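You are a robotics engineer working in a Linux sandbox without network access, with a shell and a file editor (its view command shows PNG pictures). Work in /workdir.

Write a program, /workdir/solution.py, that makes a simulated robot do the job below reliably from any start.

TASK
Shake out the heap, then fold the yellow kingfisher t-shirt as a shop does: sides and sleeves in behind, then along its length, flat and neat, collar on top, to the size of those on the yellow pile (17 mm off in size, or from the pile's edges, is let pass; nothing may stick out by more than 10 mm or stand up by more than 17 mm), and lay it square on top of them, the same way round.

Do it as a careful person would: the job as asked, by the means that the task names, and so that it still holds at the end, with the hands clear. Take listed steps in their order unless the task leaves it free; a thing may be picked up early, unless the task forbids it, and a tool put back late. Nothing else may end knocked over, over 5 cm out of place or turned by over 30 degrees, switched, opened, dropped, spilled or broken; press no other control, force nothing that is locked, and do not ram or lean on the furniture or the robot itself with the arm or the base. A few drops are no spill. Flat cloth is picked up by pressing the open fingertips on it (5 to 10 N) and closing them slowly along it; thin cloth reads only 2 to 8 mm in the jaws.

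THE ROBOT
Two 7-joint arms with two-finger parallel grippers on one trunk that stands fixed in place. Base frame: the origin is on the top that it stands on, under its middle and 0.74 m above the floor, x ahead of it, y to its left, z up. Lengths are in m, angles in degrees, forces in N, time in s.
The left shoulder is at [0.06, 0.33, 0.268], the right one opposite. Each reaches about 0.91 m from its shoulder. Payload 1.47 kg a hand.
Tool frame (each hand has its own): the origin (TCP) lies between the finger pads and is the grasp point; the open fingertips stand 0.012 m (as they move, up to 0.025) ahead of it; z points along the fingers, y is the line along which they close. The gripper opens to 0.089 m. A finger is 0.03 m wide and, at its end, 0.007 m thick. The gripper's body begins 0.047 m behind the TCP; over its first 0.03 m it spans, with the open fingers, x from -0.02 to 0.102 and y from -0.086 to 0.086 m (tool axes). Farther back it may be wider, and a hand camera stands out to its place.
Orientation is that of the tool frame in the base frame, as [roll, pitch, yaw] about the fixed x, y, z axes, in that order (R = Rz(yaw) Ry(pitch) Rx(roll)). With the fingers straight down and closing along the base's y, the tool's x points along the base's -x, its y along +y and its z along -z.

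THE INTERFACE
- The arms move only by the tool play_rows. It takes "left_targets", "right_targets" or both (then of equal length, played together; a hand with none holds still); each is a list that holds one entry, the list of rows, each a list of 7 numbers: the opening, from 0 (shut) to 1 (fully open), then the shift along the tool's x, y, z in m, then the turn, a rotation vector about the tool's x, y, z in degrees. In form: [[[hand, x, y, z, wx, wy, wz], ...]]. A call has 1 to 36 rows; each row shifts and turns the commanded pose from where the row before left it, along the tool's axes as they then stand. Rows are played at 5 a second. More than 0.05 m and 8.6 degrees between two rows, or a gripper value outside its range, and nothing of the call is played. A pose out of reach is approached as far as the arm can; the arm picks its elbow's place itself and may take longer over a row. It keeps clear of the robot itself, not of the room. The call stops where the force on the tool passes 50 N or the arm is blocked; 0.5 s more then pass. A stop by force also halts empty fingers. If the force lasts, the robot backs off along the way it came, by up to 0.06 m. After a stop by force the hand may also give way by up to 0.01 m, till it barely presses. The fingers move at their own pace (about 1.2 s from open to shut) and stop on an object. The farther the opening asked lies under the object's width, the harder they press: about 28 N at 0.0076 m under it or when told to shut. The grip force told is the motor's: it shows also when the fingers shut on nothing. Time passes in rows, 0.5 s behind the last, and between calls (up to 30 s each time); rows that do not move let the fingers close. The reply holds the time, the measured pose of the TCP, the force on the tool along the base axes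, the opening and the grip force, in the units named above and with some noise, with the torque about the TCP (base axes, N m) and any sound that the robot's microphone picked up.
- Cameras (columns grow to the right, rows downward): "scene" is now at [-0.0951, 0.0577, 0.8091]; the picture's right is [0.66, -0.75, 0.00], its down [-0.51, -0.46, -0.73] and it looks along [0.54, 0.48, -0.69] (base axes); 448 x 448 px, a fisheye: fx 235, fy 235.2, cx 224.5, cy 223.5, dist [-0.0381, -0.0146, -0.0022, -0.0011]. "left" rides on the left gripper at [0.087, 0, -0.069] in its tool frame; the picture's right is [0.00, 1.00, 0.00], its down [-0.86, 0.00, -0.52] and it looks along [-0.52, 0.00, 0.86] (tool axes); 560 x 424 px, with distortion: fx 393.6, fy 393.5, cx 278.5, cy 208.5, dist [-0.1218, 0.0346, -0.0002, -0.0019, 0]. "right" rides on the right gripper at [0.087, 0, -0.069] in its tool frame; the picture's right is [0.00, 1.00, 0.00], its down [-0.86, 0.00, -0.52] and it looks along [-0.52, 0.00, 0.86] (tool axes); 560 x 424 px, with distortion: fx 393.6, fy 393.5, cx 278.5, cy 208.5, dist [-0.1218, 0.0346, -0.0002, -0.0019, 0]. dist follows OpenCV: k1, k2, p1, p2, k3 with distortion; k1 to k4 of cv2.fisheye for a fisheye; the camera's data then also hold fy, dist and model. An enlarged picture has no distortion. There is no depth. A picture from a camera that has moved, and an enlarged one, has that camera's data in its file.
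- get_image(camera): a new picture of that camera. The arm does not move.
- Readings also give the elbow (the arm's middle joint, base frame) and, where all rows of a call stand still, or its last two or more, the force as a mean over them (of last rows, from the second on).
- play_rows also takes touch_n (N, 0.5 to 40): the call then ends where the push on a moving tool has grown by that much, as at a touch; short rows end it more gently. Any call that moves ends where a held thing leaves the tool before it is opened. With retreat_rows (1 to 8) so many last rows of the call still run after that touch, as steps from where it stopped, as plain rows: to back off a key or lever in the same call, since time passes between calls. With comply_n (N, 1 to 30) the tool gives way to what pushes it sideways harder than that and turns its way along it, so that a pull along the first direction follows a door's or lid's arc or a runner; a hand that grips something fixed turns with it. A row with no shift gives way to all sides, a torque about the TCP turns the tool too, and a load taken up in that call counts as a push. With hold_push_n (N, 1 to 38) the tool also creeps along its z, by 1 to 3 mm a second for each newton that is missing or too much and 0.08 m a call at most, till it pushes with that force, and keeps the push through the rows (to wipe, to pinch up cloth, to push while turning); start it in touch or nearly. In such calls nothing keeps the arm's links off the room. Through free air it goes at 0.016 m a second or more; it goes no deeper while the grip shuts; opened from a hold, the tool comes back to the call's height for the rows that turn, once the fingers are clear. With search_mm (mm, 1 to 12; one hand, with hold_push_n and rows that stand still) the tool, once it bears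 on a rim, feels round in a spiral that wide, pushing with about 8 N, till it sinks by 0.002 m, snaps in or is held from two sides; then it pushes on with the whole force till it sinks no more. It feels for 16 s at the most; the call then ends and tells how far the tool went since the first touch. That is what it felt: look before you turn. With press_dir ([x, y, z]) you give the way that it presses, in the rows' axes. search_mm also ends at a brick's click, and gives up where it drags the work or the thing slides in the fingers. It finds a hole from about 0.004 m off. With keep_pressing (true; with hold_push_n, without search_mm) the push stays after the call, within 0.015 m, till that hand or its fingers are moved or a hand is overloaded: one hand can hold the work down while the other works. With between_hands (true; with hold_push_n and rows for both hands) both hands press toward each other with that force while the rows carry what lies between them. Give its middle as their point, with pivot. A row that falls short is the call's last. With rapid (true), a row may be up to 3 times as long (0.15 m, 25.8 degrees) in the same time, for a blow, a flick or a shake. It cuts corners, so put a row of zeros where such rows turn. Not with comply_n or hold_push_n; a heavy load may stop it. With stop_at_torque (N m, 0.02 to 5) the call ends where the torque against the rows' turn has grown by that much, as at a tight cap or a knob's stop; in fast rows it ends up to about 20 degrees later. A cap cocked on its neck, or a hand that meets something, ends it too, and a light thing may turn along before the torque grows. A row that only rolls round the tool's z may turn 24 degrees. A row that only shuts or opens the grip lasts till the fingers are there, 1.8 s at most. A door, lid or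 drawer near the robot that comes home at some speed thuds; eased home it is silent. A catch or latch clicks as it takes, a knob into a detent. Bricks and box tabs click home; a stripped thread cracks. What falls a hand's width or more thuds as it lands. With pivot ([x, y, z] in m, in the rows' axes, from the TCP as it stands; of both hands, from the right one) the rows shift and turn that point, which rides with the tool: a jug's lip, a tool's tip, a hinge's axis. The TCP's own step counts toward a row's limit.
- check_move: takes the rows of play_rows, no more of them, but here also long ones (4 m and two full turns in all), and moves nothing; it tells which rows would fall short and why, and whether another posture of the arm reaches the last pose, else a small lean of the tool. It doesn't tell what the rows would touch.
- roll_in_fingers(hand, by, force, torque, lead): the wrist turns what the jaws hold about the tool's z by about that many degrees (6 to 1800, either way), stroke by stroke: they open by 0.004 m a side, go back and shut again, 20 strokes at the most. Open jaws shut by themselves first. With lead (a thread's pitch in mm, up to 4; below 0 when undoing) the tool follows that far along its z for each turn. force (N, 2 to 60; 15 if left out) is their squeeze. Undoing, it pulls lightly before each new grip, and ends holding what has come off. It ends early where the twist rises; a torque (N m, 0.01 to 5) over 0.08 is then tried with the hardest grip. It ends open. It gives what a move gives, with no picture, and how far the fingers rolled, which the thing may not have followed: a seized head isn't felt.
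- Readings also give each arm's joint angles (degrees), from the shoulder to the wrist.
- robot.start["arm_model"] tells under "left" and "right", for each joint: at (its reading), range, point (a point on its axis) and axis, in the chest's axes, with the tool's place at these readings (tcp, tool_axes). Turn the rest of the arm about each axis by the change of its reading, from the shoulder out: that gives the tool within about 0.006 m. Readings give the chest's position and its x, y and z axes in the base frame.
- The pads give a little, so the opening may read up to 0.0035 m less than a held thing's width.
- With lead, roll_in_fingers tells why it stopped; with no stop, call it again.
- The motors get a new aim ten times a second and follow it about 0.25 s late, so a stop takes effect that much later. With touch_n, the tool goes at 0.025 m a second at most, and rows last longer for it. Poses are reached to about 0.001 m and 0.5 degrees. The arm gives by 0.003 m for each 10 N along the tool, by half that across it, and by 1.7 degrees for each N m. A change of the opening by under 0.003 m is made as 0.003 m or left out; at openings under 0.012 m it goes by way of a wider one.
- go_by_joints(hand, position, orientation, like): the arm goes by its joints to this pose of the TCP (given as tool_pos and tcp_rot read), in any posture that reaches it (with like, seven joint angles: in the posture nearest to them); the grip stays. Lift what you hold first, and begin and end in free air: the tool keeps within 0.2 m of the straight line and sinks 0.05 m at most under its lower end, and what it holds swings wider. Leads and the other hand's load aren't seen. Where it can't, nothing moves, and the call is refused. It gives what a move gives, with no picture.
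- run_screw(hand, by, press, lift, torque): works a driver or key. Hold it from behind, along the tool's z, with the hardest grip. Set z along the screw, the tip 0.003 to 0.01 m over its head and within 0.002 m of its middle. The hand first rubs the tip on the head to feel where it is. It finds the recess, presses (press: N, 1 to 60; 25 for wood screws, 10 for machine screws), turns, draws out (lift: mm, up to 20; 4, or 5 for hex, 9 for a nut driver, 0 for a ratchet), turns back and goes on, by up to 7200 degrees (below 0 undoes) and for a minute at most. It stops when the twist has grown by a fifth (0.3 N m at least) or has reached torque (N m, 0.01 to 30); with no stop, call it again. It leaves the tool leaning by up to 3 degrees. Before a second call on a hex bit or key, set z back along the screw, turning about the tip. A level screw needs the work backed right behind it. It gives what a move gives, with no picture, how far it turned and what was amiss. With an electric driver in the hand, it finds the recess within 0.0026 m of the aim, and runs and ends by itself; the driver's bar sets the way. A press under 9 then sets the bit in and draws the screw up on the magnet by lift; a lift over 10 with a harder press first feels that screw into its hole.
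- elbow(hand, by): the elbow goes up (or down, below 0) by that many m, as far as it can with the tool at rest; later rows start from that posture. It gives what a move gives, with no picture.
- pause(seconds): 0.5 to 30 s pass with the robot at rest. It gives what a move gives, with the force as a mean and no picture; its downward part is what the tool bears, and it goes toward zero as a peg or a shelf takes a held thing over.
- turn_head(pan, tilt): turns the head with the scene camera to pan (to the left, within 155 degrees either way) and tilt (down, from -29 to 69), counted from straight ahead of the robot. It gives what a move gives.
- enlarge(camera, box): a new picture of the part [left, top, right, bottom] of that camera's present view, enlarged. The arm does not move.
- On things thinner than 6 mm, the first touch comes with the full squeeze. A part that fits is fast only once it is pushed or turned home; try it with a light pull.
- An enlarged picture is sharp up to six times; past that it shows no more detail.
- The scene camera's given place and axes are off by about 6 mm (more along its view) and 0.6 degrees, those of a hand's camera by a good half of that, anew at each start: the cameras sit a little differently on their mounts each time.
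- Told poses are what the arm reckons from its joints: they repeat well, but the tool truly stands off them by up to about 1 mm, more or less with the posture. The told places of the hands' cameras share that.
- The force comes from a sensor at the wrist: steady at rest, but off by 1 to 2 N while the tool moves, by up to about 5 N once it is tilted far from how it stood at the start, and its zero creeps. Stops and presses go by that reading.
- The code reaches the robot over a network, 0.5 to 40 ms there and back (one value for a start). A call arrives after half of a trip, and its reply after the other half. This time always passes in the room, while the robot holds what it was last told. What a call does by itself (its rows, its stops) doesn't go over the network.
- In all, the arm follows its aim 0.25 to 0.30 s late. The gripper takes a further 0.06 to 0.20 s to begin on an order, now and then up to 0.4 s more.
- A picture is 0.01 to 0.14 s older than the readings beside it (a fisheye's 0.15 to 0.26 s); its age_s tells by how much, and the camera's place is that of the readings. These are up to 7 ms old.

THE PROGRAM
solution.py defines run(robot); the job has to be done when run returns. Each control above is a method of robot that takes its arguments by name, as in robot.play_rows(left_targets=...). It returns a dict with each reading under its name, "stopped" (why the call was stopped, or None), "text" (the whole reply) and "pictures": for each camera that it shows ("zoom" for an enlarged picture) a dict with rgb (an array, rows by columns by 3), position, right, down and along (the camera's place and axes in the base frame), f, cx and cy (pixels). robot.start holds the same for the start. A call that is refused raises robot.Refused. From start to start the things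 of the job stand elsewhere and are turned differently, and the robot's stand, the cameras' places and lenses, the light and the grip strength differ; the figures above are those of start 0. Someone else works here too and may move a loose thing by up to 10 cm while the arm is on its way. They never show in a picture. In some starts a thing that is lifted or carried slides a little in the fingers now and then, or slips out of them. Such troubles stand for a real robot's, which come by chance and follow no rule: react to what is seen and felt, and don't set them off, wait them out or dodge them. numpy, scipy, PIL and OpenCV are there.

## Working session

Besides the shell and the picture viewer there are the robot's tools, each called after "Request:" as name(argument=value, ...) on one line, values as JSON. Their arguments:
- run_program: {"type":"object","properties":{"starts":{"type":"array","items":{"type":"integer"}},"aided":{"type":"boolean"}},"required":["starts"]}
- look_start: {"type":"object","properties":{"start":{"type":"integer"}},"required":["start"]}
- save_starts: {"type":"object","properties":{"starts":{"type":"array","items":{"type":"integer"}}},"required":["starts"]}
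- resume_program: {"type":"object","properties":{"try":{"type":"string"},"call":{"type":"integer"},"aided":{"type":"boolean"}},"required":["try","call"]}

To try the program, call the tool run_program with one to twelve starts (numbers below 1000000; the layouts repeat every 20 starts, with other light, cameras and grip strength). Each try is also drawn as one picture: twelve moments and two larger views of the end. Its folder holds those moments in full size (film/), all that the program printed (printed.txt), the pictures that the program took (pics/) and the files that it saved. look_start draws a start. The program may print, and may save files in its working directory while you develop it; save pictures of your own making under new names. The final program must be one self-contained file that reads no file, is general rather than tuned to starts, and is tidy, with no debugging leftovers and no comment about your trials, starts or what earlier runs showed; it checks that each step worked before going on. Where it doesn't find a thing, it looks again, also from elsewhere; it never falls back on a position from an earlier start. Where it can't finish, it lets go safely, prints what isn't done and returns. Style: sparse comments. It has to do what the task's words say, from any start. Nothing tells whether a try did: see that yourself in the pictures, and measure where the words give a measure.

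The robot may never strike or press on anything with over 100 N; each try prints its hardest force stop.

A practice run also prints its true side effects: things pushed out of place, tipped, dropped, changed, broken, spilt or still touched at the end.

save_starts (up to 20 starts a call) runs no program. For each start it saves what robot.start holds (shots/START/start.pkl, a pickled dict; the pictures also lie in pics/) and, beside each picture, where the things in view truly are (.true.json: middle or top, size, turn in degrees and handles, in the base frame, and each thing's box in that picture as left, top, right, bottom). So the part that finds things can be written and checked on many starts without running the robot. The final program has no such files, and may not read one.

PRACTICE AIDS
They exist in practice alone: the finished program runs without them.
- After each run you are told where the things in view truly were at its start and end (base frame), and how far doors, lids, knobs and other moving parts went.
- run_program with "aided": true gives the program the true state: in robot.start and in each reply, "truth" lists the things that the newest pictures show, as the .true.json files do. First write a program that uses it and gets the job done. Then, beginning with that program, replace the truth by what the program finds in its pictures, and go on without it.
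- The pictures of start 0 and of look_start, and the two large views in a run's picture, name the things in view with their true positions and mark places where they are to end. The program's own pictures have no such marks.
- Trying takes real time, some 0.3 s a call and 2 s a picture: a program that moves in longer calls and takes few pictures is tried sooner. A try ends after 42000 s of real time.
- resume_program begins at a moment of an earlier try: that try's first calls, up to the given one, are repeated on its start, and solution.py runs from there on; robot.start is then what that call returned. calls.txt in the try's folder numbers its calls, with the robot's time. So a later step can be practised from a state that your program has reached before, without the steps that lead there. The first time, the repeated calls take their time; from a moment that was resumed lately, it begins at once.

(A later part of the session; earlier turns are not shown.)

```bash
cd /workdir && cat dev/job.py
```

```text
def tip_pose(xy, z, yaw, lean=(0, 0), gap=0.0):
    """The pose that has the fingertips at this place."""
    return np.r_[np.r_[xy, z] - TIP * frame(yaw, *lean)[:, 2], yaw, lean, gap / FULL]


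def view_pose(xy, yaw):
    """The pose that has the hand's camera straight above this place."""
    lean = -20 * unit(yaw)
    return np.r_[np.r_[xy, 0.47] - frame(yaw, *lean) @ EYE, yaw, lean, 1.0]


def abreast(stations, twist):
    """Poses for hands side by side. A station: x, y, z, heading from right to left, half the span, lean ahead."""
    stations = np.array(stations, float)
    steps = [np.linspace(a, b, 2 + int(abs(b[3] - a[3]) // 25))[1:] for a, b in zip(stations, stations[1:])]
    return {h: np.array([P((x, y) + SIDE[h] * half * unit(across), z, across + 90 + SIDE[h] * twist,
                           lean * unit(across - 90), 0) for x, y, z, across, half, lean in [stations[0], *(s for part in steps for s in part)]])
            for h in HANDS}


def shoulder_pose(h, tip, axis, hang, slopes):
    """A hand at a shoulder of the folded shirt, which lies along the axis (hang 0) or hangs (hang 1).

    slopes: the angles between the fingers and the cloth while it lies and while it hangs.
    """
    s = SIDE[h]
    slope = np.interp(hang**0.85, (0, 1), slopes)
    r = rz(axis) @ about([0, 1, 0], 85 * hang) @ frame(90 * s - s * SKEW, *unit(-s * SKEW) * (90 - slope))
    lean = lean_of(r)
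    return tip_pose(tip[:2], tip[2], nearest(yaw_of(r, lean), 180 + axis - s * (90 + SKEW * (1 - hang))), lean)


def drawn_off(pose, away):
    """Poses in which the fingers open and wipe the cloth's edge flat as they leave along this heading."""
    steps = ((0.005, 0.001, 0.12), (0.01, 0.002, 0.24), (0.015, 0.003, 0.34), (0.022, 0.004, 0.34),
             (0.03, 0.009, 0.34), (0.035, 0.04, 0.34), (0.035, 0.08, 0.34))
    return [pose + np.r_[unit(away) * d, z, 0, 0, 0, grip] for d, z, grip in steps]


Pile = collections.namedtuple("Pile", "frame length width top")


class Folder(Bot):
    pile = cam = outline = shoulders = None
    shaken = False

    def look_down(self, xy, yaws=(90, 270, 180)):
        h = "left" if xy[1] > -0.05 else "right"
        poses = [view_pose(xy, yaw) for yaw in yaws]
        pose = max(poses, key=lambda p: min(self.plan({h: [p, p]}, (0,))[1], 0.03))
        self.park([OTHER[h]])
        self.stage({h: [pose, pose]}, (0,))
        return self.look(h)

    def tune_cameras(self):
        self.take(self.robot.turn_head(pan=0, tilt=62))
        self.park()
        self.head = self.look("scene")
        cams = [self.zoom([(x, y + d, 0) for x in (0.1, 0.55) for d in (-0.2, 0.2)]) for y in (0.15, -0.15)]
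        for xy, yaw in (((0.38, -0.2), 90), ((0.42, -0.14), 270), ((0.33, 0.1), 270), ((0.36, 0.08), 90)):
            cams.append(self.look_down(xy, [yaw]))
        self.fix = calibrate(cams)

    def find_pile(self):
        def piles(cam, z):
            return [hull(o) for o in blobs(cloth_mask(cam, z), 0.01) if on_board(cam, o, z)]

        places = ([self.pile.frame.origin] if self.pile else []) + LOOKOUTS
        for xy in places:
            top = self.look_down(xy)
            found = piles(top, 0.05)
            if found and np.linalg.norm(found[0].mean(0) - xy) > 0.03:
                top = self.look_down(found[0].mean(0))
                found = piles(top, 0.05)
            if found:
                z = height_of(top, self.look_down(found[0].mean(0) - (0, 0.12)), found[0], 0.05)
                self.pile = Pile(*folded_shirt(hull(top.on_plane(top.project(raised(found[0], 0.05)), z)[:, :2])), z)
                log("pile", self.pile.frame.origin.round(4), round(self.pile.frame.angle, 1), np.round(self.pile[1:], 4))
                return
        raise Upset("the yellow pile was not found")

    def loose_cloth(self, cam, z):
        """The camera's plan of yellow cloth other than the pile."""
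        f, length, width, top = self.pile
        box = [(*f.at(u * length, v * width), h) for u in (-0.58, 0.58) for v in (-0.58, 0.58) for h in (0, top)]
        return cloth_mask(cam, z) & ~filled(hull(cam.on_plane(cam.project(box), z)[:, :2]))

    def survey(self, z=0.005):
        """Finds the shirt's outline, taking its rim to lie at height z."""
        self.park()
        self.cam = self.look("scene")
        found = blobs(self.loose_cloth(self.cam, z))
        if found:
            self.cam = self.zoom(raised(found[0], z))
            found = blobs(self.loose_cloth(self.cam, z))
        for xy in LOOKOUTS[::-1]:
            if not found:
                self.cam = self.look_down(xy)
                found = blobs(self.loose_cloth(self.cam, z))
        if not found:
            raise Upset("the shirt was not found")
        self.outline = found[0]
        show(self, "survey")
        return self.outline

    def has_moved(self):
        cam = self.zoom(raised(np.vstack([self.outline - 0.06, self.outline + 0.06]), 0))
        near = filled(self.outline, 0.12) & ~filled(self.outline, 0.015)
        return bool(blobs(self.loose_cloth(cam, 0.005) & near, 0.0005))

    def pinch(self, spots, then, thick=False):
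        """Takes the cloth by its edge: the inner finger holds it down while the outer one comes along the table.

        spots: hand -> the inner finger's place, the heading into the cloth and the opening. The postures are
        chosen to suit the poses in `then`; gives the half turns of the wrists that these need.
        """
        tilts, give, rise = ((8, 12), (-0.002, 0.003), 0.003) if thick else ((3, 3), (-0.004, 0.012), 0)
        middle = np.mean([spot[0] for spot in spots.values()], 0)

        def pose(h, shut=0.0, up=0.0, deeper=0.0):
            at, inward, jaw = spots[h]
            n, gap, tilt = unit(inward), (jaw + deeper) * (1 - shut), np.interp(shut, (0, 0.75), tilts)
            z = up - 0.0014 + (gap / 2 + 0.007) * math.radians(tilt) + np.interp(shut, (0.4, 0.8), (0, rise))
            return tip_pose(at + n * (deeper - gap / 2), z, yaw[h], n * tilt, gap)

        def start(h):
            out = pose(h)[:2] - middle
            x, y = middle + out * max(1, 0.12 / np.linalg.norm(out))
            return P((x, y) if x > 0.22 else (0.22, np.clip(y, -0.12, 0.12)), 0.15, yaw[h], (0, 0), 0.4)

        yaw = {h: nearest(spots[h][1] + 90, then[h][0][3], 180) for h in spots}
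        turns = self.stage({h: [start(h), pose(h, up=0.05), pose(h), *then[h]] for h in spots})
        yaw = {h: yaw[h] + turns[h] for h in spots}
        self.go({h: [pose(h, up=0.06), pose(h, up=0.035)] for h in spots})
        if self.has_moved():
            raise Moved("the shirt was moved")
        rest = {h: self.force(h)[2] for h in spots}
        todo = list(spots)
        for deeper in (0, 0.005, 0.011):
            self.go({h: [pose(h, 0, up, deeper) for up in (0.03, 0.016, 0.008, 0)] for h in todo}); show(self, "pressed")
            ease = {h: np.clip((self.force(h)[2] - rest[h] - 7) / 2500, *give) for h in todo}
            for h in todo: dbg_look(self, h)
            try:
                self.play({h: [pose(h, t, ease[h], deeper) for t in np.r_[np.arange(7) / 8, 1, 1]] for h in todo})
            except Stopped:
                left = {h: 1 - self.opening(h) / (spots[h][2] + deeper) for h in todo}
                self.play({h: [pose(h, t, ease[h] + 0.002, deeper) for t in (left[h], (left[h] + 1) / 2, 1, 1)] for h in todo})
            show(self, "shut", True)
            todo = [h for h in todo if not self.holds(h)]
            if not todo:
                return turns
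            log("MISS", todo)
            self.go({h: self.pose(h) + 0.03 * UP for h in todo})
        raise Upset("the fingers did not catch the cloth")

    def holds(self, h):
        return self.grip[h] < 0.05 and self.opening(h) > 0.001

    def carry(self, goals, turns, step=0.04, **opts):
        self.go({h: np.array(g) + YAW * turns[h] for h, g in goals.items()}, step, **opts)
        if not all(self.holds(h) for h in goals):
            raise Upset("the cloth slipped out of the fingers")

    def release(self, away):
        self.play({h: drawn_off(self.aim[h], a) for h, a in away.items()})

    def rise(self):
        """Takes the low hands up and away from the trunk."""
        low = {h: self.pose(h) for h in HANDS if self.pos(h)[2] < 0.15}
        if low:
            self.go({h: [P(z=max(p[2], 0.1)), P((max(p[0], 0.26 + 0.3 * abs(p[1])), p[1]), 0.18, lean=(0, 0))] for h, p in low.items()})

    def drop(self):
        self.go({h: P(grip=0.36) for h in HANDS}, wait=2)
        self.rise()

    def shake_out(self):
        above = self.look_down(self.outline.mean(0))
        self.park()
        ends = far_ends((blobs(filled(self.outline, 0.005) & cloth_mask(above, 0.008)) or [self.outline])[0])
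        spots = {h: (p + 0.02 * unit(a), a, 0.033) for h, (p, a) in zip(HANDS, ends)}
        left, right = (spots[h][0] for h in HANDS)
        half, y = max(np.linalg.norm(left - right) / 2, 0.1), -0.025

        def at(x, z, lean=0):
            return x, y, z, 90, half, lean

        lift = [(*(left + right) / 2, 0.12, nearest(heading(left - right), 75), half, 0), at(0.42, 0.5)]
        turns = self.pinch(spots, abreast(lift + [(x, y, z, 90, 0.235, lean) for x, z, lean in (OUTWARD[0], *INWARD[1:])], 0))
        self.carry(abreast(lift, 0), turns, 0.048)
        slack = self.force("right")[1] - self.force("left")[1]
        while half < 0.26 and self.force("right")[1] - self.force("left")[1] < slack + 1.8:
            half += 0.015
            self.carry(abreast([at(0.42, 0.5)], 0), turns)
        show(self, "stretched %.3f" % half)
        half -= 0.012
        self.carry(abreast([at(0.42, z) for z in (0.5, 0.38, 0.5, 0.5, 0.38, 0.5, 0.5)], 0), turns, 0.13, rapid=True)
        sheet = np.array([(0.42, y + v, z) for v in (-0.1, 0.1) for z in (0.3, 0.44)])
        share = print_share(self.zoom(sheet + (0, 0, 0.03)), sheet); log("cuff print share", share)
        self.carry(abreast([at(*station) for station in (OUTWARD if share > 0.01 else INWARD)], 0), turns); show(self, "cuffs laid")
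        self.drop()

    def lay_by_hem(self, f, hem_half, across):
        """Hangs the shirt by its hem and lays it face down. If the other side faces the trunk, it is laid
        sideways instead, so that the hands can change corners; then the answer is False."""
        uv = f.of(self.outline)
        uv = uv[(uv[:, 0] < 0.06) & (np.abs(uv[:, 1]) < hem_half + 0.03)]
        across = nearest(f.angle + 90, across, 180)
        spots = {}
        for h in HANDS:
            s = SIDE[h] * round(unit(across) @ f.V)
            v = edge_at(uv, s, 0.025) - s * 0.02
            spots[h] = (f.at(edge_at(uv[:, ::-1], -1, v) + 0.016, v), f.angle, JAW)
        left, right = (spots[h][0] for h in HANDS)
        span = np.linalg.norm(left - right) / 2
        half = min(span + 0.008, HEM_HALF - 0.018)
        lift = [(*(left + right) / 2, 0.08, across, span, 0), (0.45, MIDDLE_Y, 0.5, 90, half, 10)]
        down = [(x, MIDDLE_Y, z, 90, half, lean) for x, z, lean in ((0.56, 0.45, 20), (0.35, 0.24, 0), (0.135, 0.03, -35))]
        aside = [(0.34, y, z, 0, half, lean) for y, z, lean in ASIDE]
        turns = self.pinch(spots, abreast(lift + down + lift[1:] + (aside if abs(across - 90) < 60 else []), 90))
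        self.carry(abreast(lift, 90), turns)
        sheet = np.array([(0.46, MIDDLE_Y + y, z) for y in (-0.11, 0.11) for z in (0.08, 0.42)])
        share = print_share(self.zoom(sheet), sheet); log("print share", share)
        facing = share > 0.004
        self.carry(abreast(lift[1:] + (down if facing else aside), 90), turns); show(self, "hem laid")
        if facing:
            self.drop()
        else:
            self.release(dict.fromkeys(HANDS, 90))
            self.rise()
        return facing

    def lies_flat(self):
        """Whether the shirt lies spread and face down before the trunk, its hem nearest."""
        hem = find_hem(self.outline)
        if not hem or abs(nearest(hem[0].angle, 0)) > 10:
            return False
        f, width, length = body_of(self.outline, 0.22)
        uv = f.of(self.outline)
        neck = [uv[s * uv[:, 1] > 0.02, 0].max() for s in (1, -1)]
        log("flat?", f.origin.round(4), round(f.angle, 1), round(width, 4), np.round(neck, 4))
        return (abs(width / (2 * HEM_HALF) - 1.02) < 0.05 and 1.35 < min(neck) / (2 * HEM_HALF) < 1.47
                and f.origin[0] < 0.14 and abs(f.origin[1] - MIDDLE_Y) < 0.04
                and print_share(self.cam, raised(self.outline, 0)) < 0.002)

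    def spread(self):
        """Shakes the shirt out and lays it flat."""
        tries = 2
        across = 75
        for _ in range(12):
            self.survey()
            if self.lies_flat() and self.shaken:
                return
            hem = find_hem(self.outline)
            if hem and self.shaken and tries:
                tries -= 1
                across = 75 if self.lay_by_hem(*hem, across) else 180
            else:
                self.shake_out()
                self.shaken, tries, across = True, 3, 75
        raise Upset("the shirt could not be spread out")

    def sleeves_out(self):
        """Draws out sleeves that lie tucked under, and pats them flat."""
        for least in (0.06, 0.048, 0):
            f, width, length = body_of(self.outline, 0.22)
            uv = f.of(self.outline)
            reach = {h: (SIDE[h] * uv[:, 1]).max() for h in HANDS}; log("sleeves", reach)
            if min(reach.values()) > width / 2 + least:
                break
            spots, paths = {}, {}
            for h in HANDS:
                s = SIDE[h]
                inward = f.angle + 180 + 28 * s
                at = f.at(edge_at(uv[:, ::-1], 1, 0.154 * s), 0.154 * s) + 0.017 * unit(inward)
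                spots[h] = (at, inward, JAW)
                paths[h] = [P(at + u * f.U + s * v * f.V, z, inward + 90 * s, (0, 0), 0) for u, v, z in
                            ((-0.042, 0.002, 0.16), (-0.032, 0.007, 0.12), (-0.007, -0.058, 0.04), (0.003, 0.004, 0.035))]
            self.carry(paths, self.pinch(spots, paths), 0.03)
            self.go({h: P(grip=0.34) for h in HANDS}, wait=1)
            self.go({h: P(self.pos(h)[:2] + 0.02 * f.U, 0.15) for h in HANDS})
            self.survey()
        spots = ((0.089, 0.16), (0.124, 0.165), (0.159, 0.17), (0.114, 0.205), (0.144, 0.205))
        self.pat({h: [f.at(length - u, SIDE[h] * v) for u, v in spots] for h in HANDS},
                 {h: f.angle + 25 * SIDE[h] for h in HANDS}, 0.002, 0.035)

    def pat(self, places, angle, z, clear, lean=(0, 0), staged=False):
        """Presses the cloth down to height z at these places, the fingers side by side across the angle."""
        if not staged:
            self.stage({h: [tip_pose(ps[0], z + 0.12, angle[h] + 180, lean)] + [tip_pose(p, z, angle[h] + 180, lean) for p in ps]
                        for h, ps in places.items()})
        self.go({h: [tip_pose(p, t, nearest(angle[h], self.pose(h)[3], 180), lean, 0.014)
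                     for p in ps for t in (clear, clear - 0.001, z, z, clear)] for h, ps in places.items()}, 0.045)
        self.go({h: P(z=z + 0.15) for h in places}); show(self, "patted")

    def fold_side(self, s):
        """Folds the right (-1) and then the left (1) side over, with its sleeve."""
        f, width, length = body_of(self.survey(), 0.22)
        uv = f.of(self.outline)
        wanted = self.pile.width + 0.004
        if s < 0:
            hem_v, top_v = -wanted / 2, -wanted / 2
        else:
            hem_v, top_v = edge_at(uv, -1, 0.03, 0.02) + wanted, edge_at(uv, -1, 0.37, 0.03) + wanted
        line = Frame(f.at(0.03, hem_v), heading(f.at(0.37, top_v) - f.at(0.03, hem_v)))
        log("side", s, f.origin.round(4), round(f.angle, 1), round(width, 4), round(length, 4), "line", line.at(0, 0).round(4), line.at(0.34, 0).round(4))
        v = edge_at(uv, s, 0.025) - s * 0.017
        hem = f.at(edge_at(uv[:, ::-1], -1, v) + 0.02, v)
        inward = f.angle - s * 60
        corner = self.outline[np.argmax(uv @ (0.25, s))]
        cuff = corner + 0.017 * unit(inward) + 0.013 * unit(inward - s * 90)
        near = "left" if s > 0 else "right"
        spots = {near: (cuff, inward, JAW), OTHER[near]: (hem, f.angle - s * 90, JAW)}
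        log("   cuff", f.of(corner).round(4), "hem", f.of(hem).round(4))

        def arc(h, lean):
            at, inward, _ = spots[h]
            slack, end = (CUFF_SLACK, 0.012 if s < 0 else 0.02) if h == near else (HEM_SLACK, 0.012)
            r = s * line.of(at)[1] - slack
            skew = nearest(inward - line.angle + s * 90, 0)
            return [tip_pose(at - s * line.V * r * (1 - math.cos(math.pi * t)),
                             0.72 * r * math.sin(math.pi * t) + end * min(1, 2 * t) + 0.002,
                             nearest(inward + 90, 180, 180) - 2 * skew * t, s * line.V * lean * t) for t in np.arange(1, 13) / 12]

        options = [{near: arc(near, a), OTHER[near]: arc(OTHER[near], b)} for a, b in ((25, 12), (25, 0), (12, 0), (0, 0))]
        paths = max(options, key=lambda paths: min(self.plan(paths)[1], 0.015))
        self.carry(paths, self.pinch(spots, paths), 0.048); show(self, "folded")
        self.release({h: 2 * line.angle - spots[h][1] + 180 for h in HANDS})
        self.go({OTHER[near]: P((0.25, -0.2 * s), 0.2, lean=(0, 0)), near: P(lean=(0, 0))})
        places = ((0.069, 0.022), (0.104, 0.022), (0.139, 0.022), (0.089, 0.067), (0.124, 0.067), (0.159, 0.067), (0.109, 0.112), (0.144, 0.112))
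        self.pat({near: [line.at(length - 0.03 - u, -s * v) for u, v in places]}, {near: line.angle},
                 0.004 if s < 0 else 0.006, 0.045, staged=True)

    def fold_up(self):
        """Draws the shirt out by its shoulders, folds them back onto the hem and creases the fold."""
        f, width, length = body_of(self.survey(0.003), 0.4)
        uv = f.of(self.outline)
        log("strip", f.origin.round(4), round(f.angle, 1), round(width, 4), round(length, 4), [(u, round(edge_at(uv, 1, u), 4), round(edge_at(uv, -1, u), 4)) for u in (0.02, 0.1, 0.2, 0.3, 0.35, 0.4)])
        if abs(width - self.pile.width - 0.008) > 0.015 or np.ptp(uv[:, 1]) > self.pile.width + 0.028:
            raise Upset("the sides are not folded to the pile's width")
        beyond = 0.04
        held = {}
        for h, s in SIDE.items():
            v = edge_at(uv, s, length - 0.06) - s * 0.023
            held[h] = np.array([edge_at(uv[:, ::-1], 1, v) - 0.022, v])
        log("held", held, beyond)

        def poses(g, stations):
            return {h: [tip_pose(g.at(length - u - back, v), z, g.angle + 180 + 90 * SIDE[h], lean * g.U) for back, z, lean in stations]
                    for h, (u, v) in held.items()}

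        out = 0.25 - f.origin[0]
        g = Frame(f.at(out, 0), f.angle)
        draw = {h: [tip_pose(f.at(u + ahead, v), z, f.angle + 180 + 90 * SIDE[h], lean * f.U) for ahead, z, lean in
                    ((0.01, 0.02, -3), (out, 0.04, 0), (out - 0.03, 0.075, 0), (out - 0.1, 0.09, 5), (out - 0.25, 0.08, 10))]
                for h, (u, v) in held.items()}
        last = ((beyond - 0.05, 0.06, 15), (beyond - 0.012, 0.035, 20), (beyond, 0.02, 20))
        turns = self.pinch({h: (f.at(*held[h]), f.angle + 180, JAW + 0.003) for h in HANDS},
                           {h: draw[h] + poses(g, last)[h] for h in HANDS})
        self.carry({h: d[:2] for h, d in draw.items()}, turns); show(self, "drawn")
        self.zoom([(x, y, 0) for x in (0.2, 0.7) for y in (-0.15, 0.15)])
        self.carry({h: d[2:] for h, d in draw.items()}, turns); show(self, "half")
        found = blobs(self.loose_cloth(self.zoom([(*g.at(u, v), 0) for u in (-0.06, 0.2) for v in (-0.14, 0.14)]), 0.005))
        if not found or abs(g.of(found[0])[:, 0].min()) > 0.03:
            raise Upset("the shirt did not follow when it was drawn out")
        uv = g.of(found[0])
        ends = [g.at(edge_at(uv[:, ::-1], -1, 0.06 * s, 0.02), edge_at(uv, s, uv[:, 0].min() + 0.035)) for s in (1, -1)]
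        g = Frame(np.mean(ends, 0), (g.angle + heading(ends[0] - ends[1]) - 90) / 2)
        log("hem now", g.origin, g.angle, ends)
        self.carry(poses(g, last), turns); show(self, "collar folded")
        for h in HANDS: dbg_look(self, h)
        self.release(dict.fromkeys(HANDS, g.angle + 180))
        self.rise()
        self.survey(0.012); log("before crease", [np.round(x.origin if i == 0 else x, 4) for i, x in enumerate(body_of(self.outline, 0.17))])
        self.pat({"right": [g.at((length - beyond) / 2 - 0.012, v) for v in (0.016, -0.016, 0.048, -0.048, 0.078, -0.078)]},
                 {"right": g.angle}, 0.006, 0.045)
        self.hem = g

    def stack(self):
        """Takes all layers beside the collar and lays the shirt on the pile."""
        self.find_pile()
        self.survey(0.01)
        self.look_down(self.outline.mean(0)); self.park()
        f, length, width = folded_shirt(hull(self.outline))
        log("package", f.origin.round(4), round(f.angle, 1), round(width, 4), round(length, 4), "hem", f.of(self.hem.origin))
        if abs(length - self.pile.length - 0.006) > 0.02:
            raise Upset("the shirt is not folded to the pile's length")
        line = f.of(self.hem.origin)[0] + 0.024
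        hang, half = length / 2 - line, 0.07
        spots = {h: (f.at(line, s * half), f.angle - SKEW * s, 0.042) for h, s in SIDE.items()}
        pile, top = self.pile.frame, self.pile.top + 0.007

        def lay(h, g, z, slopes):
            poses = [shoulder_pose(h, (*g.at(length / 2, SIDE[h] * half), top + hang + 0.035), g.angle, 1, slopes)]
            for t in np.arange(13) / 12:
                back, up = np.abs(unit(90 - 90 * t)) ** 1.2
                tip = (*g.at(length / 2 - hang * back, SIDE[h] * half), z + 0.007 + (hang - 0.012) * up)
                poses.append(shoulder_pose(h, tip, g.angle, 1 - t, slopes))
            return poses

        lift = {h: lay(h, f, 0, (80, 0))[-2::-2] for h in HANDS}
        down = {"left": lay("left", pile, top, (110, 0)), "right": lay("right", pile, top, (78, -30))}
        away = {h: pile.angle + 180 - SKEW * s for h, s in SIDE.items()}
        turns = self.pinch(spots, {h: lift[h] + down[h][1::3] + drawn_off(down[h][-1], away[h])[4:] for h in HANDS}, True)
        for h in HANDS: dbg_look(self, h)
        self.carry(lift, turns, 0.04); show(self, "lifted")
        sheet = [(*f.at(length / 2, v), z) for v in (-0.13, 0.13) for z in (0.03, 0.32)]
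        cam = self.zoom(sheet + [(*f.at(-length / 2, v), 0) for v in (-0.13, 0.13)])
        if blobs(self.loose_cloth(cam, 0) & ~filled(hull(cam.on_plane(cam.project(sheet))[:, :2]), 0.01), 0.001):
            log("LAYERS?")
        self.carry({h: down[h][:1] for h in HANDS}, turns, 0.03, wait=2)
        self.carry(down, turns, 0.03); show(self, "laid", True)
        for h in HANDS: dbg_look(self, h)
        self.release(away); show(self, "released", True)
        self.go({"left": P(pile.at(0.03, 0.1), 0.25, lean=(0, 0)), "right": P((0.4, 0.05), 0.25, lean=(0, 0))})
        end_views(self)  #DBG

    def smooth(self):
        pile, top = self.pile.frame, self.pile.top + 0.007
        places = [(-0.075, v) for v in (0.066, 0.035, -0.035, -0.066)]
        self.pat({"left": [pile.at(*p) for p in places]}, {"left": pile.angle}, top + 0.008, top + 0.04, (-15, 0))
```

```bash
cd /workdir && cat dev/see.py dev/dbg.py dev/main.py dev/go.sh dev/sum.sh dev/edit.py
```

```text
CELL = 0.001
CORNER = np.array([0.0, -0.5])
CELLS = (700, 1200)
GRID = np.stack(np.indices(CELLS), -1) * CELL + CORNER


def plan_view(cam, image, z=0.0):
    """The image as it would look from straight above if all lay at height z, and where it is known."""
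    coarse = np.stack(np.indices((CELLS[0] // 10 + 1, CELLS[1] // 10 + 1)), -1) * 10 * CELL + CORNER
    uv = cam.project(np.dstack([coarse, np.full(coarse.shape[:2], z)])).astype(np.float32)
    at = (np.indices(CELLS) / 10).astype(np.float32)
    uv = np.dstack([ndimage.map_coordinates(uv[..., k], at, order=1) for k in (0, 1)])
    flat, known = (cv2.remap(a.astype(np.float32), uv, None, cv2.INTER_LINEAR) for a in (image, cam.clear))
    return flat, known > 0.99


def table_texture(cam):
    rgb, known = plan_view(cam, cam.rgb)
    soft = cv2.GaussianBlur(rgb, (0, 0), 2) + 4
    tint = soft / soft.sum(2, keepdims=True)
    near = known & (GRID[..., 0] < 0.5)
    yellow = yellowness(soft)
    plain = near & (yellow < np.median(yellow[near]))
    bare = known & (np.linalg.norm(tint - np.median(tint[plain], 0), axis=2) < 0.06)
    grey = np.log(rgb.mean(2) + 8)
    detail = cv2.GaussianBlur(grey, (0, 0), 1.5) - cv2.GaussianBlur(grey, (0, 0), 7)
    return detail * bare, ndimage.minimum_filter(bare, 65)


def matches(a, b, half=24, reach=24):
    """Places where two cameras show the same patch of the table."""
    (da, good_a), (db, good_b) = a, b
    out = []
    for i in range(60, 540, 25):
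        for j in range(60, CELLS[1] - 60, 25):
            if not (good_a[i, j] and good_b[i, j]):
                continue
            wide = half + reach
            score = cv2.matchTemplate(db[i - wide:i + wide + 1, j - wide:j + wide + 1],
                                      da[i - half:i + half + 1, j - half:j + half + 1], cv2.TM_CCOEFF_NORMED)
            k, m = np.unravel_index(np.argmax(score), score.shape)
            if score[k, m] < 0.6 or not (0 < k < 2 * reach and 0 < m < 2 * reach):
                continue
            fine = [0.5 * (s[0] - s[2]) / (s[0] - 2 * s[1] + s[2] - 1e-9) for s in (score[k - 1:k + 2, m], score[k, m - 1:m + 2])]
            out.append([GRID[i, j], GRID[i, j] + (np.array([k, m]) - reach + fine) * CELL])
    return np.array(out).reshape(-1, 2, 2)


def calibrate(cams):
    """Corrections of the camera mounts that make all views of the table agree."""
    names = ("scene", *HANDS)
    textures = [table_texture(c) for c in cams]
    pairs = []
    for i, j in zip(*np.triu_indices(len(cams), 1)):
        found = matches(textures[i], textures[j]) if cams[j].name != "scene" else []
        if len(found):
            pairs.append([(cams[k], np.c_[found[:, n], np.zeros(len(found))] - cams[k].pos) for n, k in enumerate((i, j))])
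    spread = np.outer([1, 0.6, 0.6], [0.006] * 3 + [0.01] * 3)

    def landing(cam, rays, fixes):
        true = cam.corrected(fixes[names.index(cam.name)])
        d = rays @ cam.R.T @ true.R
        return true.pos[:2] - d[:, :2] * (true.pos[2] / d[:, 2:])

    def misfit(x):
        fixes = x.reshape(3, 6) * spread
        return np.concatenate([x] + [(landing(*a, fixes) - landing(*b, fixes)).ravel() / 0.001 for a, b in pairs])

    x = least_squares(misfit, np.zeros(18), loss="soft_l1").x
    fit = least_squares(misfit, x, loss="cauchy")
    log("calibration", len(fit.fun) // 2, "median mm", np.median(np.abs(fit.fun[18:])).round(2), fit.x.round(1))
    return dict(zip(names, fit.x.reshape(3, 6) * spread))


def yellowness(rgb):
    r, g, b = np.moveaxis(np.asarray(rgb, np.float32), -1, 0)
    return (np.minimum(r, g) - b) / (np.maximum(r, g) + 6)


def yellow(cam):
    """Above 0 where the picture shows the shirts' colour, in light, in shade or in glare."""
    r, g, b = np.moveaxis(cv2.GaussianBlur(cam.rgb.astype(np.float32), (0, 0), 0.6), -1, 0)
    depth = g - b - 0.6 * np.abs(r - g)
    purity = depth / (g + 6)
    sure = (purity > 0.42) & (depth > 35)
    depth /= np.percentile(depth[sure], 70) if sure.sum() > 200 else 150
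    glare = np.min([g - 230, g - b - 30, 0.35 * (g - b) - (r - g)], 0) / 100 - (cam.name != "scene")
    return np.max([depth - 0.5, np.minimum(purity - 0.36, depth - 0.35), glare], 0)


def print_share(cam, outline3):
    """How much of what lies within these points shows the bird's blue."""
    inside = np.zeros(cam.rgb.shape[:2], np.uint8)
    cv2.fillConvexPoly(inside, cv2.convexHull(cam.project(outline3).round().astype(np.int32)), 1)
    r, g, b = cv2.GaussianBlur(cam.rgb.astype(np.float32), (0, 0), 1)[inside > 0].T
    return np.mean((b > 1.3 * r) & (b > g) & (b > 60))


def blobs(mask, least=0.004):
    """Outlines of the mask's parts in m, the largest first."""
    mask = cv2.morphologyEx(mask.astype(np.uint8), cv2.MORPH_OPEN, np.ones((3, 3), np.uint8))
    found = cv2.findContours(mask, cv2.RETR_EXTERNAL, cv2.CHAIN_APPROX_NONE)[0]
    found = sorted((c for c in found if cv2.contourArea(c) * CELL**2 > least), key=cv2.contourArea, reverse=True)
    return [c[:, 0, ::-1] * CELL + CORNER for c in found]


def filled(outline, grow=0.0):
    mask = np.zeros(CELLS, np.uint8)
    pts = np.round((outline - CORNER) / CELL).astype(np.int32)[:, ::-1].copy()
    cv2.fillPoly(mask, [pts], 1)
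    if grow:
        cv2.polylines(mask, [pts], True, int(grow > 0), int(2 * abs(grow) / CELL))
    return mask > 0


def hull(points):
    corners = cv2.convexHull(points.astype(np.float32))[:, 0]
    return np.vstack([np.linspace(a, b, int(np.linalg.norm(b - a) / CELL) + 1, endpoint=False)
                      for a, b in zip(corners, np.roll(corners, -1, 0))])


def raised(points, z):
    return np.c_[points, np.full(len(points), z)]


def cloth_mask(cam, z):
    score, known = plan_view(cam, yellow(cam), z)
    return (score > 0) & known


def on_board(cam, outline, z):
    rgb, known = plan_view(cam, cam.rgb, z)
    ring = rgb[filled(outline, 0.015) & ~filled(outline, 0.005) & known]
    return len(ring) > 0 and np.mean(ring[:, 0] > 1.05 * ring[:, 1]) > 0.4


def height_of(top, other, outline, z):
    """Height at which two cameras agree best on what the first shows inside the outline."""
    px = top.project(raised(GRID[filled(outline, -0.015)][::7], z))
    tints = [cv2.GaussianBlur(yellowness(c.rgb), (0, 0), 1) for c in (top, other)]

    def sample(k, at):
        return ndimage.map_coordinates(tints[k], at.T[::-1], order=1, mode="nearest")

    heights = np.arange(0.0, 0.15, 0.001)
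    fits = [np.corrcoef(sample(0, px), sample(1, other.project(top.on_plane(px, h))))[0, 1] for h in heights]
    log("height", heights[np.argmax(fits)], max(fits))
    return heights[np.argmax(fits)]


class Frame:
    """Axes on the table: u along the angle, v to its left."""

    def __init__(self, origin, angle):
        self.origin, self.angle = np.array(origin, float), angle
        self.U, self.V = unit(angle), unit(angle + 90)

    def at(self, u, v):
        return self.origin + u * self.U + v * self.V

    def of(self, xy):
        return (np.asarray(xy) - self.origin) @ np.array([self.U, self.V]).T


def edge_line(uv, side, low, high):
    """Slope and offset of the outline's left (1) or right (-1) edge between two values of u."""
    stations = np.arange(low, high, 0.004)
    rim = [(u, side * (side * uv[np.abs(uv[:, 0] - u) < 0.002, 1]).max(initial=-1)) for u in stations]
    u, v = np.array(rim).T
    keep = np.abs(v) < 1
    if keep.sum() < 4:
        raise Upset("the shirt does not have the expected outline")
    for _ in range(3):
        line = np.polyfit(u[keep], v[keep], 1)
        off = np.abs(np.polyval(line, u) - v)
        keep = off <= max(0.0015, np.percentile(off, 70))
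    return line


def folded_shirt(outline):
    """Middle and axis (from the collar to the fold), length and width of a folded shirt seen from above."""
    middle, (a, b), angle = cv2.minAreaRect(outline.astype(np.float32))
    f = Frame(middle, angle + 90 * (b > a))
    u = f.of(GRID[filled(outline)])[:, 0]
    f = Frame(middle, f.angle + 180 * ((u < u.min() + 0.02).sum() > (u > u.max() - 0.02).sum()))
    uv = f.of(outline)
    slopes = [edge_line(uv, s, -0.075, 0.085)[0] for s in (1, -1)] + [-edge_line(uv[:, ::-1], 1, -0.07, 0.07)[0]]
    f = Frame(middle, nearest(f.angle + math.degrees(np.median(slopes)), 0))
    uv = f.of(outline)
    left, right = (edge_line(uv, s, -0.075, 0.085)[1] for s in (1, -1))
    fold, tips = edge_line(uv[:, ::-1], 1, -0.07, 0.07)[1], uv[:, 0].min()
    return Frame(f.at((fold + tips) / 2, (left + right) / 2), f.angle), fold - tips, left - right


def edge_at(uv, side, u, reach=0.01):
    return np.polyval(edge_line(uv, side, u - reach, u + reach + 1e-6), u)


def corners_of(outline, reach=25, widest=128):
    """Indices of the outline's outward corners."""
    back, ahead = (np.roll(outline, k, 0) - outline for k in (reach, -reach))
    turn = back[:, 0] * ahead[:, 1] - back[:, 1] * ahead[:, 0]
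    angle = np.degrees(np.arctan2(np.abs(turn), (back * ahead).sum(1)))
    between = np.round((outline + (back + ahead) / 3 - CORNER) / CELL).astype(int)
    angle[~filled(outline)[tuple(between.T)]] = 180
    angle += 1e-6 * np.arange(len(angle))
    return np.flatnonzero((angle < widest) & (angle == ndimage.minimum_filter1d(angle, 2 * reach, mode="wrap")))


def find_hem(outline):
    """Frame at the middle of a straight edge as long as the hem, with u into the cloth, and half its length."""
    inside = GRID[filled(outline)][::5]
    best, found = 0.3, None
    for a, b in itertools.permutations(outline[corners_of(outline)], 2):
        half = np.linalg.norm(a - b) / 2
        if not 0.85 < half / HEM_HALF < 1.08:
            continue
        f = Frame((a + b) / 2, heading(a - b) - 90)
        u, v = f.of(inside).T
        band = (u > 0) & (u < 0.07) & (np.abs(v) < half)
        stray = (u < 0.07) & (np.abs(v) < half + 0.08) & ~band
        misfit = abs(1 - (band.sum() - stray.sum()) * 5 * CELL**2 / (0.14 * half)) + abs(1 - half / HEM_HALF)
        if misfit < best:
            best, found = misfit, (f, half)
    log("hem misfit", round(best, 2))
    return found


def body_of(outline, upto):
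    """Frame at the middle of the near edge, along the sides as far as u = upto; the width and the length."""
    f = Frame((outline[:, 0].min(), outline[:, 1].mean()), 0)
    for _ in range(3):
        left, right = (edge_line(f.of(outline), s, 0.025, upto) for s in (1, -1))
        f = Frame(f.at(0, (left[1] + right[1]) / 2), f.angle + math.degrees(math.atan((left[0] + right[0]) / 2)))
        width = np.polyval(left - right, upto / 2)
        f = Frame(f.at(edge_at(f.of(outline)[:, ::-1], -1, 0, 0.4 * width), 0), f.angle)
    return f, width, f.of(outline)[:, 0].max()


def far_ends(outline):
    """The two corners farthest apart that the left and the right hand can take, each with the heading into the cloth."""
    points = outline[::3]
    worth = np.zeros(len(points))
    worth[corners_of(outline, 15, 135) // 3] = 0.03
    worth = ndimage.maximum_filter1d(worth, 7, mode="wrap") - (points[:, 0] > 0.535) - (points[:, 0] < 0.12)
    left, right = (worth - (np.linalg.norm(points - SHOULDER[h], axis=1) < 0.25) for h in HANDS)
    apart = points[:, None] - points
    score = np.linalg.norm(apart, axis=2) + left[:, None] + right - (apart @ unit(80) < 0)
    inside = GRID[filled(outline)]
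    ends = points[list(np.unravel_index(np.argmax(score), score.shape))]
    return [(p, heading(inside[np.linalg.norm(inside - p, axis=1) < 0.035].mean(0) - p)) for p in ends]

import time as _time, pickle as _pickle
_T0 = _time.time()
_STARTS = {0: [0.5007, -0.003, 0.3144], 1: [0.4618, -0.0264, 0.3261], 2: [0.4627, 0.0064, 0.3609], 3: [0.3878, -0.0519, 0.3375], 4: [0.4627, -0.0102, 0.3358], 5: [0.3859, -0.066, 0.3247], 6: [0.4627, -0.0012, 0.3509], 7: [0.3903, -0.0321, 0.3118], 8: [0.3898, -0.0339, 0.3165], 9: [0.3858, -0.0645, 0.2943], 10: [0.384, -0.0782, 0.3371], 11: [0.4601, -0.046, 0.3534], 12: [0.3847, -0.0723, 0.3281], 13: [0.4584, -0.0595, 0.2746], 14: [0.4626, -0.0163, 0.364], 15: [0.5016, -0.0277, 0.2801], 16: [0.4628, -0.008, 0.2821], 17: [0.4625, -0.0178, 0.3654], 18: [0.389, -0.0469, 0.2867], 19: [0.3897, -0.0384, 0.3253]}
_print = print
def log(*a):
    a = [str(x).replace('np.float64', '') for x in a]
    with open("log.txt", "a") as f:
        _print(*a, file=f)
def which(robot):
    p = np.array(robot.start["right_tool_pos"])
    return min(_STARTS, key=lambda i: np.linalg.norm(p - _STARTS[i]))
def truth(b):
    for t in (b.last.get("truth") or []):
        if "kingfisher" in t.get("name", ""):
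            return t
def show(b, tag="", q=False):
    r = b.last
    log("##", tag, "t=%.1f real=%d" % (r["clock"], _time.time() - _T0), "stop=%s" % r.get("stopped") if r.get("stopped") else "")
    for h in HANDS:
        p = b.pose(h)
        log("   ", h[0], r[h + "_tool_pos"], p[3:6].round().tolist(), "F", r[h + "_ft_force"], "op", r[h + "_opening"], r[h+"_grasp_force"], "elb", r[h+"_elbow"][0], r[h + "_joint angles"] if q else "")
    t = truth(b)
    if t: log("    T", t.get("own_corners"), "neck", t.get("neck"), "open", t.get("lies_open"), "top", t.get("top_z"))
MODEL = {'left': {'at': [48.9, -33.88, -26.42, 123.46, -14.38, 87.72, -152.88], 'range': [[-175.0, 175.0], [-116.0, 118.0], [-175.0, 175.0], [-3.0, 181.0], [-175.0, 175.0], [-95.0, 178.0], [-175.0, 175.0]], 'point': [[0.06, 0.33, 0.0], [0.06, 0.33, 0.0], [-0.0474, 0.4531, 0.2433], [-0.0041, 0.439, 0.2695], [0.3121, 0.2989, 0.3303], [0.3121, 0.2989, 0.3303], [0.3796, 0.2643, 0.2332]], 'axis': [[0.0, 0.0, -1.0], [0.7536, 0.6574, 0.0], [0.3664, -0.42, -0.8303], [0.4321, 0.8671, -0.248], [-0.8895, 0.4551, 0.0414], [0.4555, 0.8903, 0.0002], [0.0014, -0.0009, 1.0]], 'slides': [False, False, False, False, False, False, False], 'tcp': [0.3794, 0.2645, 0.0834], 'tool_axes': [[-1.0, -0.0005, 0.0014], [-0.0005, 1.0, 0.0009], [-0.0014, 0.0009, -1.0]]}, 'right': {'at': [25.79, 4.89, 11.9, 95.12, -0.98, 80.08, -142.15], 'range': [[-175.0, 175.0], [-116.0, 118.0], [-175.0, 175.0], [-3.0, 181.0], [-175.0, 175.0], [-95.0, 178.0], [-175.0, 175.0]], 'point': [[0.06, -0.33, 0.0], [0.06, -0.33, 0.0], [0.0825, -0.3191, 0.292], [0.1239, -0.2871, 0.2876], [0.4018, -0.0731, 0.305], [0.4018, -0.0731, 0.305], [0.4618, -0.0265, 0.208]], 'axis': [[0.0, 0.0, 1.0], [-0.4351, 0.9004, 0.0], [0.0768, 0.0371, 0.9964], [-0.6107, 0.7917, 0.0176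], [0.7781, 0.6041, -0.1721], [-0.6131, 0.79, 0.0008], [-0.0004, 0.0007, -1.0]], 'slides': [False, False, False, False, False, False, False], 'tcp': [0.4617, -0.0264, 0.0582], 'tool_axes': [[-1.0, 0.0006, 0.0004], [0.0006, 1.0, 0.0007], [-0.0004, 0.0007, -1.0]]}}
def dbg_look(b, h):
    b.look(h)

def dump(job, tag):
    p = job.pile
    log("STATE", tag, repr(dict(fix={k: v.round(6).tolist() for k, v in job.fix.items()},
        pile=[p.frame.origin.round(5).tolist(), round(float(p.frame.angle), 3), *map(float, p[1:])],
        shoulders=job.shoulders and {h: v.tolist() for h, v in job.shoulders.items()})))

def report(job):
    ts = job.last.get("truth") or []
    t = truth(job); p = [x for x in ts if x["name"].startswith("folded")]
    if t and p:
        p = max(p, key=lambda x: x["centre"][2]); f = Frame(p["centre"][:2], p["yaw"] - 90)
        log("REPORT pile", p["centre"], p["yaw"], "corners", (f.of(np.array(t["corners"])[:, :2]) * 1000).round().tolist(),
            "neck", (f.of(t["neck"][:2]) * 1000).round(), "own", (f.of(np.array(t["own_corners"])[:, :2]) * 1000).round().tolist(), "top", t["top_z"], "centre", (f.of(t["centre"][:2]) * 1000).round(), t["centre"][2])

def end_views(job):
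    C = job.pile.frame.origin
    job.look_down(C, [90])
    job.stage({"left": [P(C + [0, -0.25], 0.11, 270, (0, 85), 0.34)] * 2}, (0,)); job.look("left")
    show(job, "end"); report(job)
    job.park()

def run(robot):
    job = Folder(robot)
    steps = [("spread", job.spread), ("sleeves", job.sleeves_out), ("right", lambda: job.fold_side(-1)), ("left", lambda: job.fold_side(1)),
             ("up", job.fold_up), ("stack", job.stack), ("smooth", job.smooth), ("views", lambda: end_views(job))]
    names = [n for n, _ in steps]
    if STATE:
        job.head = job.look("scene"); job.shaken = True
        job.fix = {k: np.array(v) for k, v in STATE["fix"].items()}
        o, a, *rest = STATE["pile"]; job.pile = Pile(Frame(o, a), *rest)
        job.shoulders = STATE["shoulders"] and {h: np.array(v) for h, v in STATE["shoulders"].items()}
        if FROM == "sleeves": job.survey()
    else:
        job.tune_cameras(); job.find_pile(); log([t for t in job.last.get("truth") or [] if t["name"].startswith("folded")][-1:])
    for name, step in steps[names.index(FROM):names.index(TO) + 1]:
        dump(job, "before %s clock %.1f" % (name, job.last["clock"]))
        try:
            step()
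        except Upset as why:
            log("UPSET in", name, why); show(job, "upset", True)
            job.look("scene")
            return
    dump(job, "end clock %.1f" % job.last["clock"])
    job.survey() if TO != "views" else None
#!/bin/sh
# usage: go.sh FROM TO [rundir]   (state taken from the rundir's log, line 'before FROM')
cd /workdir
st=None
[ -n "$3" ] && st=$(grep -E "^STATE (before $1|end)" $3/log.txt | head -1 | sed 's/^[^{]*//')
printf '\nFROM, TO = "%s", "%s"\nSTATE = %s\n' "$1" "$2" "$st" > tmp/args.py
dev/mk.sh dev/main.py tmp/args.py
#!/bin/sh
# short log
for d in "$@"; do echo "=== $d"; grep -v "^STATE" $d/log.txt | grep -vE "^    [lr] |rooms|^stage room 0.(0[1-9]|1|00[4-9])|^    T|^(left|right)_|chest|head pan|joints allow|## (pressed|shut|survey|patted|drawn|half|folded|collar|laid|lifted|released|end)|^calib|^ *-?[0-9.]+ .*\]$|^height|^\[\{|^held|^hem now|^before crease|misfit 0.3" | sed -E 's/ real=[0-9]+//; s/\{.left.: \(\[.*//' | uniq | cut -c1-230; done
class Ed:
    def __init__(s,p): s.p='/workdir/dev/'+p; s.s=open(s.p).read()
    def rep(s,a,b):
        assert s.s.count(a)==1,(a,s.s.count(a)); s.s=s.s.replace(a,b); return s
    def all(s,a,b):
        assert a in s.s,a; s.s=s.s.replace(a,b); return s
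    def cut(s,a,b,new):
        i=s.s.index(a); j=s.s.index(b,i) if b else len(s.s); s.s=s.s[:i]+new+s.s[j:]; return s
    def __enter__(s): return s
    def __exit__(s,t,*a):
        if t is None: open(s.p,'w').write(s.s)
```

```bash
cd /workdir && dev/sum.sh runs/031_start2 runs/031_start4 runs/031_start6 runs/031_start7; ls runs/031_start2 runs/031_start2/pics runs/031_start2/film
```

```text
=== runs/031_start2
pile [0.3654 0.4004] 5.0 [0.22   0.1808 0.046 ]
## stretched 0.255 t=63.8 
cuff print share 0.0
## cuffs laid t=71.8 
hem misfit 0.07
print share 0.013620721630365349
## hem laid t=100.2 
hem misfit 0.18
flat? [ 0.1019 -0.0065] -0.8 0.3208 [0.4425 0.4399]
sleeves {'left': (0.18987510754743486), 'right': (0.23165619195985887)}
sleeves {'left': (0.19670419010866672), 'right': (0.23143735245635358)}
sleeves {'left': (0.20117144389399513), 'right': (0.2377323574177352)}
side -1 [ 0.1064 -0.0058] -0.7 0.3224 0.4402 line [ 0.1353 -0.0986] [ 0.4752 -0.1027]
   cuff [ 0.3436 -0.241 ] hem [ 0.0237 -0.1429]
side 1 [0.1073 0.0257] -0.4 0.2571 0.4416 line [0.1377 0.0838] [0.4777 0.0801]
   cuff [0.3635 0.16  ] hem [0.0221 0.1106]
REFUSED right it found no way there; nothing moved
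strip [ 0.11 -0.01] -0.8 0.1836 0.4413 [(0.02, (0.0893), (-0.0888)), (0.1, (0.0913), (-0.0928)), (0.2, (0.0933), (-0.0914)), (0.3, (0.0919), (-0.0915)), (0.35, (0.0912), (-0.0925)), (0.4, (0.0881), (-0.0898))]
MISS ['left']
pile [0.3658 0.4003] 4.4 [0.2183 0.1811 0.046 ]
package [0.3312 0.0165] 4.5 0.1857 0.2246 hem [-0.07068338  0.00458983]
LAYERS?
REPORT pile [0.366, 0.402, 0.043] 95.0 corners [[105.0, -87.0], [105.0, 98.0], [-79.0, 90.0], [-95.0, -75.0]] neck [-85.  11.] own [[-96.0, -20.0], [-90.0, 33.0], [66.0, -21.0], [21.0, 54.0]] top 0.094 centre [22.  5.] 0.068
REPORT pile [0.366, 0.402, 0.043] 95.0 corners [[105.0, -87.0], [105.0, 98.0], [-83.0, 89.0], [-97.0, -76.0]] neck [-89.  10.] own [[-98.0, -19.0], [-93.0, 34.0], [66.0, -20.0], [20.0, 54.0]] top 0.094 centre [20.  4.] 0.068
=== runs/031_start4
pile [0.339  0.3982] -5.6 [0.2205 0.1794 0.049 ]
## stretched 0.255 t=62.4 
cuff print share 0.02657630568534024
## cuffs laid t=70.1 
hem misfit 0.2
flat? [ 0.4032 -0.2275] 86.4 0.2236 [0.3559 0.4532]
hem misfit 0.2
print share 0.0
## hem laid t=97.2 
hem misfit 0.05
stage room -0.001 
print share 0.015132836096899464
## hem laid t=127.8 
hem misfit 0.17
flat? [ 0.0988 -0.0051] 2.0 0.3149 [0.4462 0.4429]
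sleeves {'left': (0.2303389825284752), 'right': (0.23332497659564644)}
side -1 [ 0.0993 -0.0049] 2.0 0.3149 0.4448 line [ 0.1324 -0.0955] [ 0.4722 -0.0837]
   cuff [ 0.3376 -0.239 ] hem [ 0.0245 -0.1468]
side 1 [0.0978 0.0269] 1.1 0.2541 0.4457 line [0.1267 0.0865] [0.4667 0.0943]
   cuff [0.313  0.2043] hem [0.0214 0.1066]
MISS ['left']
STOPPED clock: 212.5
stopped in row 9 (left hand): the held thing left the tool; the commanded pose is now the measured one
UPSET in left a move was stopped (stopped in row 9 (left hand): the held thing left the tool; the commanded pose is now the measured one)
## upset t=212.5 stop=stopped in row 9 (left hand): the held thing left the tool; the commanded pose is now the measured one
=== runs/031_start6
pile [0.3575 0.3932] -3.4 [0.2205 0.1805 0.045 ]
## stretched 0.255 t=62.4 
cuff print share 0.0
## cuffs laid t=70.2 
hem misfit 0.07
STOPPED clock: 91.5
stopped in row 4 (left hand): the held thing left the tool; the commanded pose is now the measured one
UPSET in spread a move was stopped (stopped in row 4 (left hand): the held thing left the tool; the commanded pose is now the measured one)
## upset t=91.5 stop=stopped in row 4 (left hand): the held thing left the tool; the commanded pose is now the measured one
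=== runs/031_start7
pile [0.3614 0.411 ] 0.3 [0.2228 0.1824 0.042 ]
## stretched 0.253 t=62.4 
cuff print share 0.028522785577685526
## cuffs laid t=70.0 
hem misfit 0.17
flat? [ 0.39 -0.2 ] 79.8 0.2531 [0.4221 0.4062]
hem misfit 0.17
print share 0.0
## hem laid t=97.6 
hem misfit 0.05
stage room -0.000 
print share 0.011771130392573267
## hem laid t=128.2 
hem misfit 0.14
flat? [ 0.1005 -0.0094] 1.9 0.3156 [0.4404 0.4372]
sleeves {'left': (0.241643761513614), 'right': (0.23849016987622343)}
side -1 [ 0.1006 -0.0093] 1.9 0.3157 0.4393 line [ 0.1337 -0.1014] [ 0.4735 -0.0902]
   cuff [ 0.3245 -0.2426] hem [ 0.0229 -0.1413]
side 1 [0.0992 0.0199] 1.9 0.2568 0.4408 line [0.1272 0.0806] [0.4669 0.0948]
   cuff [0.334  0.2132] hem [0.024  0.1099]
strip [ 0.1003 -0.0166] 2.8 0.1906 0.4428 [(0.02, (0.0943), (-0.0898)), (0.1, (0.095), (-0.0945)), (0.2, (0.0956), (-0.0961)), (0.3, (0.094), (-0.0953)), (0.35, (0.0962), (-0.0959)), (0.4, (0.0951), (-0.0935))]
UPSET in up the cloth slipped out of the fingers
## upset t=245.8 
runs/031_start2:
calls.txt
film
film.png
log.txt
pics
printed.txt
solution.py

runs/031_start2/film:
00_0s.png
01_23s.png
02_41s.png
03_63s.png
04_87s.png
05_109s.png
06_141s.png
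07_175s.png
08_222s.png
09_274s.png
10_312s.png
11_385s.png

runs/031_start2/pics:
000_left.json
000_left.png
000_right.json
000_right.png
000_scene.json
000_scene.png
005_scene.json
005_scene.png
006_zoom.json
006_zoom.png
007_zoom.json
007_zoom.png
009_right.json
009_right.png
012_right.json
012_right.png
016_left.json
016_left.png
019_left.json
019_left.png
021_left.json
021_left.png
024_left.json
024_left.png
026_scene.json
026_scene.png
027_zoom.json
027_zoom.png
029_left.json
029_left.png
036_zoom.json
036_zoom.png
038_left.json
038_left.png
039_right.json
039_right.png
056_zoom.json
056_zoom.png
064_scene.json
064_scene.png
065_zoom.json
065_zoom.png
070_zoom.json
070_zoom.png
072_left.json
072_left.png
073_right.json
073_right.png
077_zoom.json
077_zoom.png
085_scene.json
085_scene.png
086_zoom.json
086_zoom.png
091_zoom.json
091_zoom.png
093_left.json
093_left.png
094_right.json
094_right.png
103_scene.json
103_scene.png
104_zoom.json
104_zoom.png
109_zoom.json
109_zoom.png
111_left.json
111_left.png
112_right.json
112_right.png
120_scene.json
120_scene.png
121_zoom.json
121_zoom.png
129_scene.json
129_scene.png
130_zoom.json
130_zoom.png
134_zoom.json
134_zoom.png
136_right.json
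136_right.png
137_left.json
137_left.png
149_scene.json
149_scene.png
150_zoom.json
150_zoom.png
154_zoom.json
154_zoom.png
156_left.json
156_left.png
157_right.json
157_right.png
170_scene.json
170_scene.png
171_zoom.json
171_zoom.png
175_zoom.json
175_zoom.png
177_left.json
177_left.png
178_right.json
178_right.png
183_left.json
183_left.png
187_left.json
187_left.png
190_zoom.json
190_zoom.png
193_zoom.json
193_zoom.png
195_left.json
195_left.png
196_right.json
196_right.png
202_scene.json
202_scene.png
203_zoom.json
203_zoom.png
211_left.json
211_left.png
213_left.json
213_left.png
215_scene.json
215_scene.png
216_zoom.json
216_zoom.png
218_left.json
218_left.png
223_zoom.json
223_zoom.png
226_left.json
226_left.png
227_right.json
227_right.png
229_left.json
229_left.png
230_right.json
230_right.png
232_zoom.json
232_zoom.png
235_left.json
235_left.png
236_right.json
236_right.png
242_left.json
242_left.png
244_left.json
244_left.png
251_left.json
251_left.png
253_left.json
253_left.png
```

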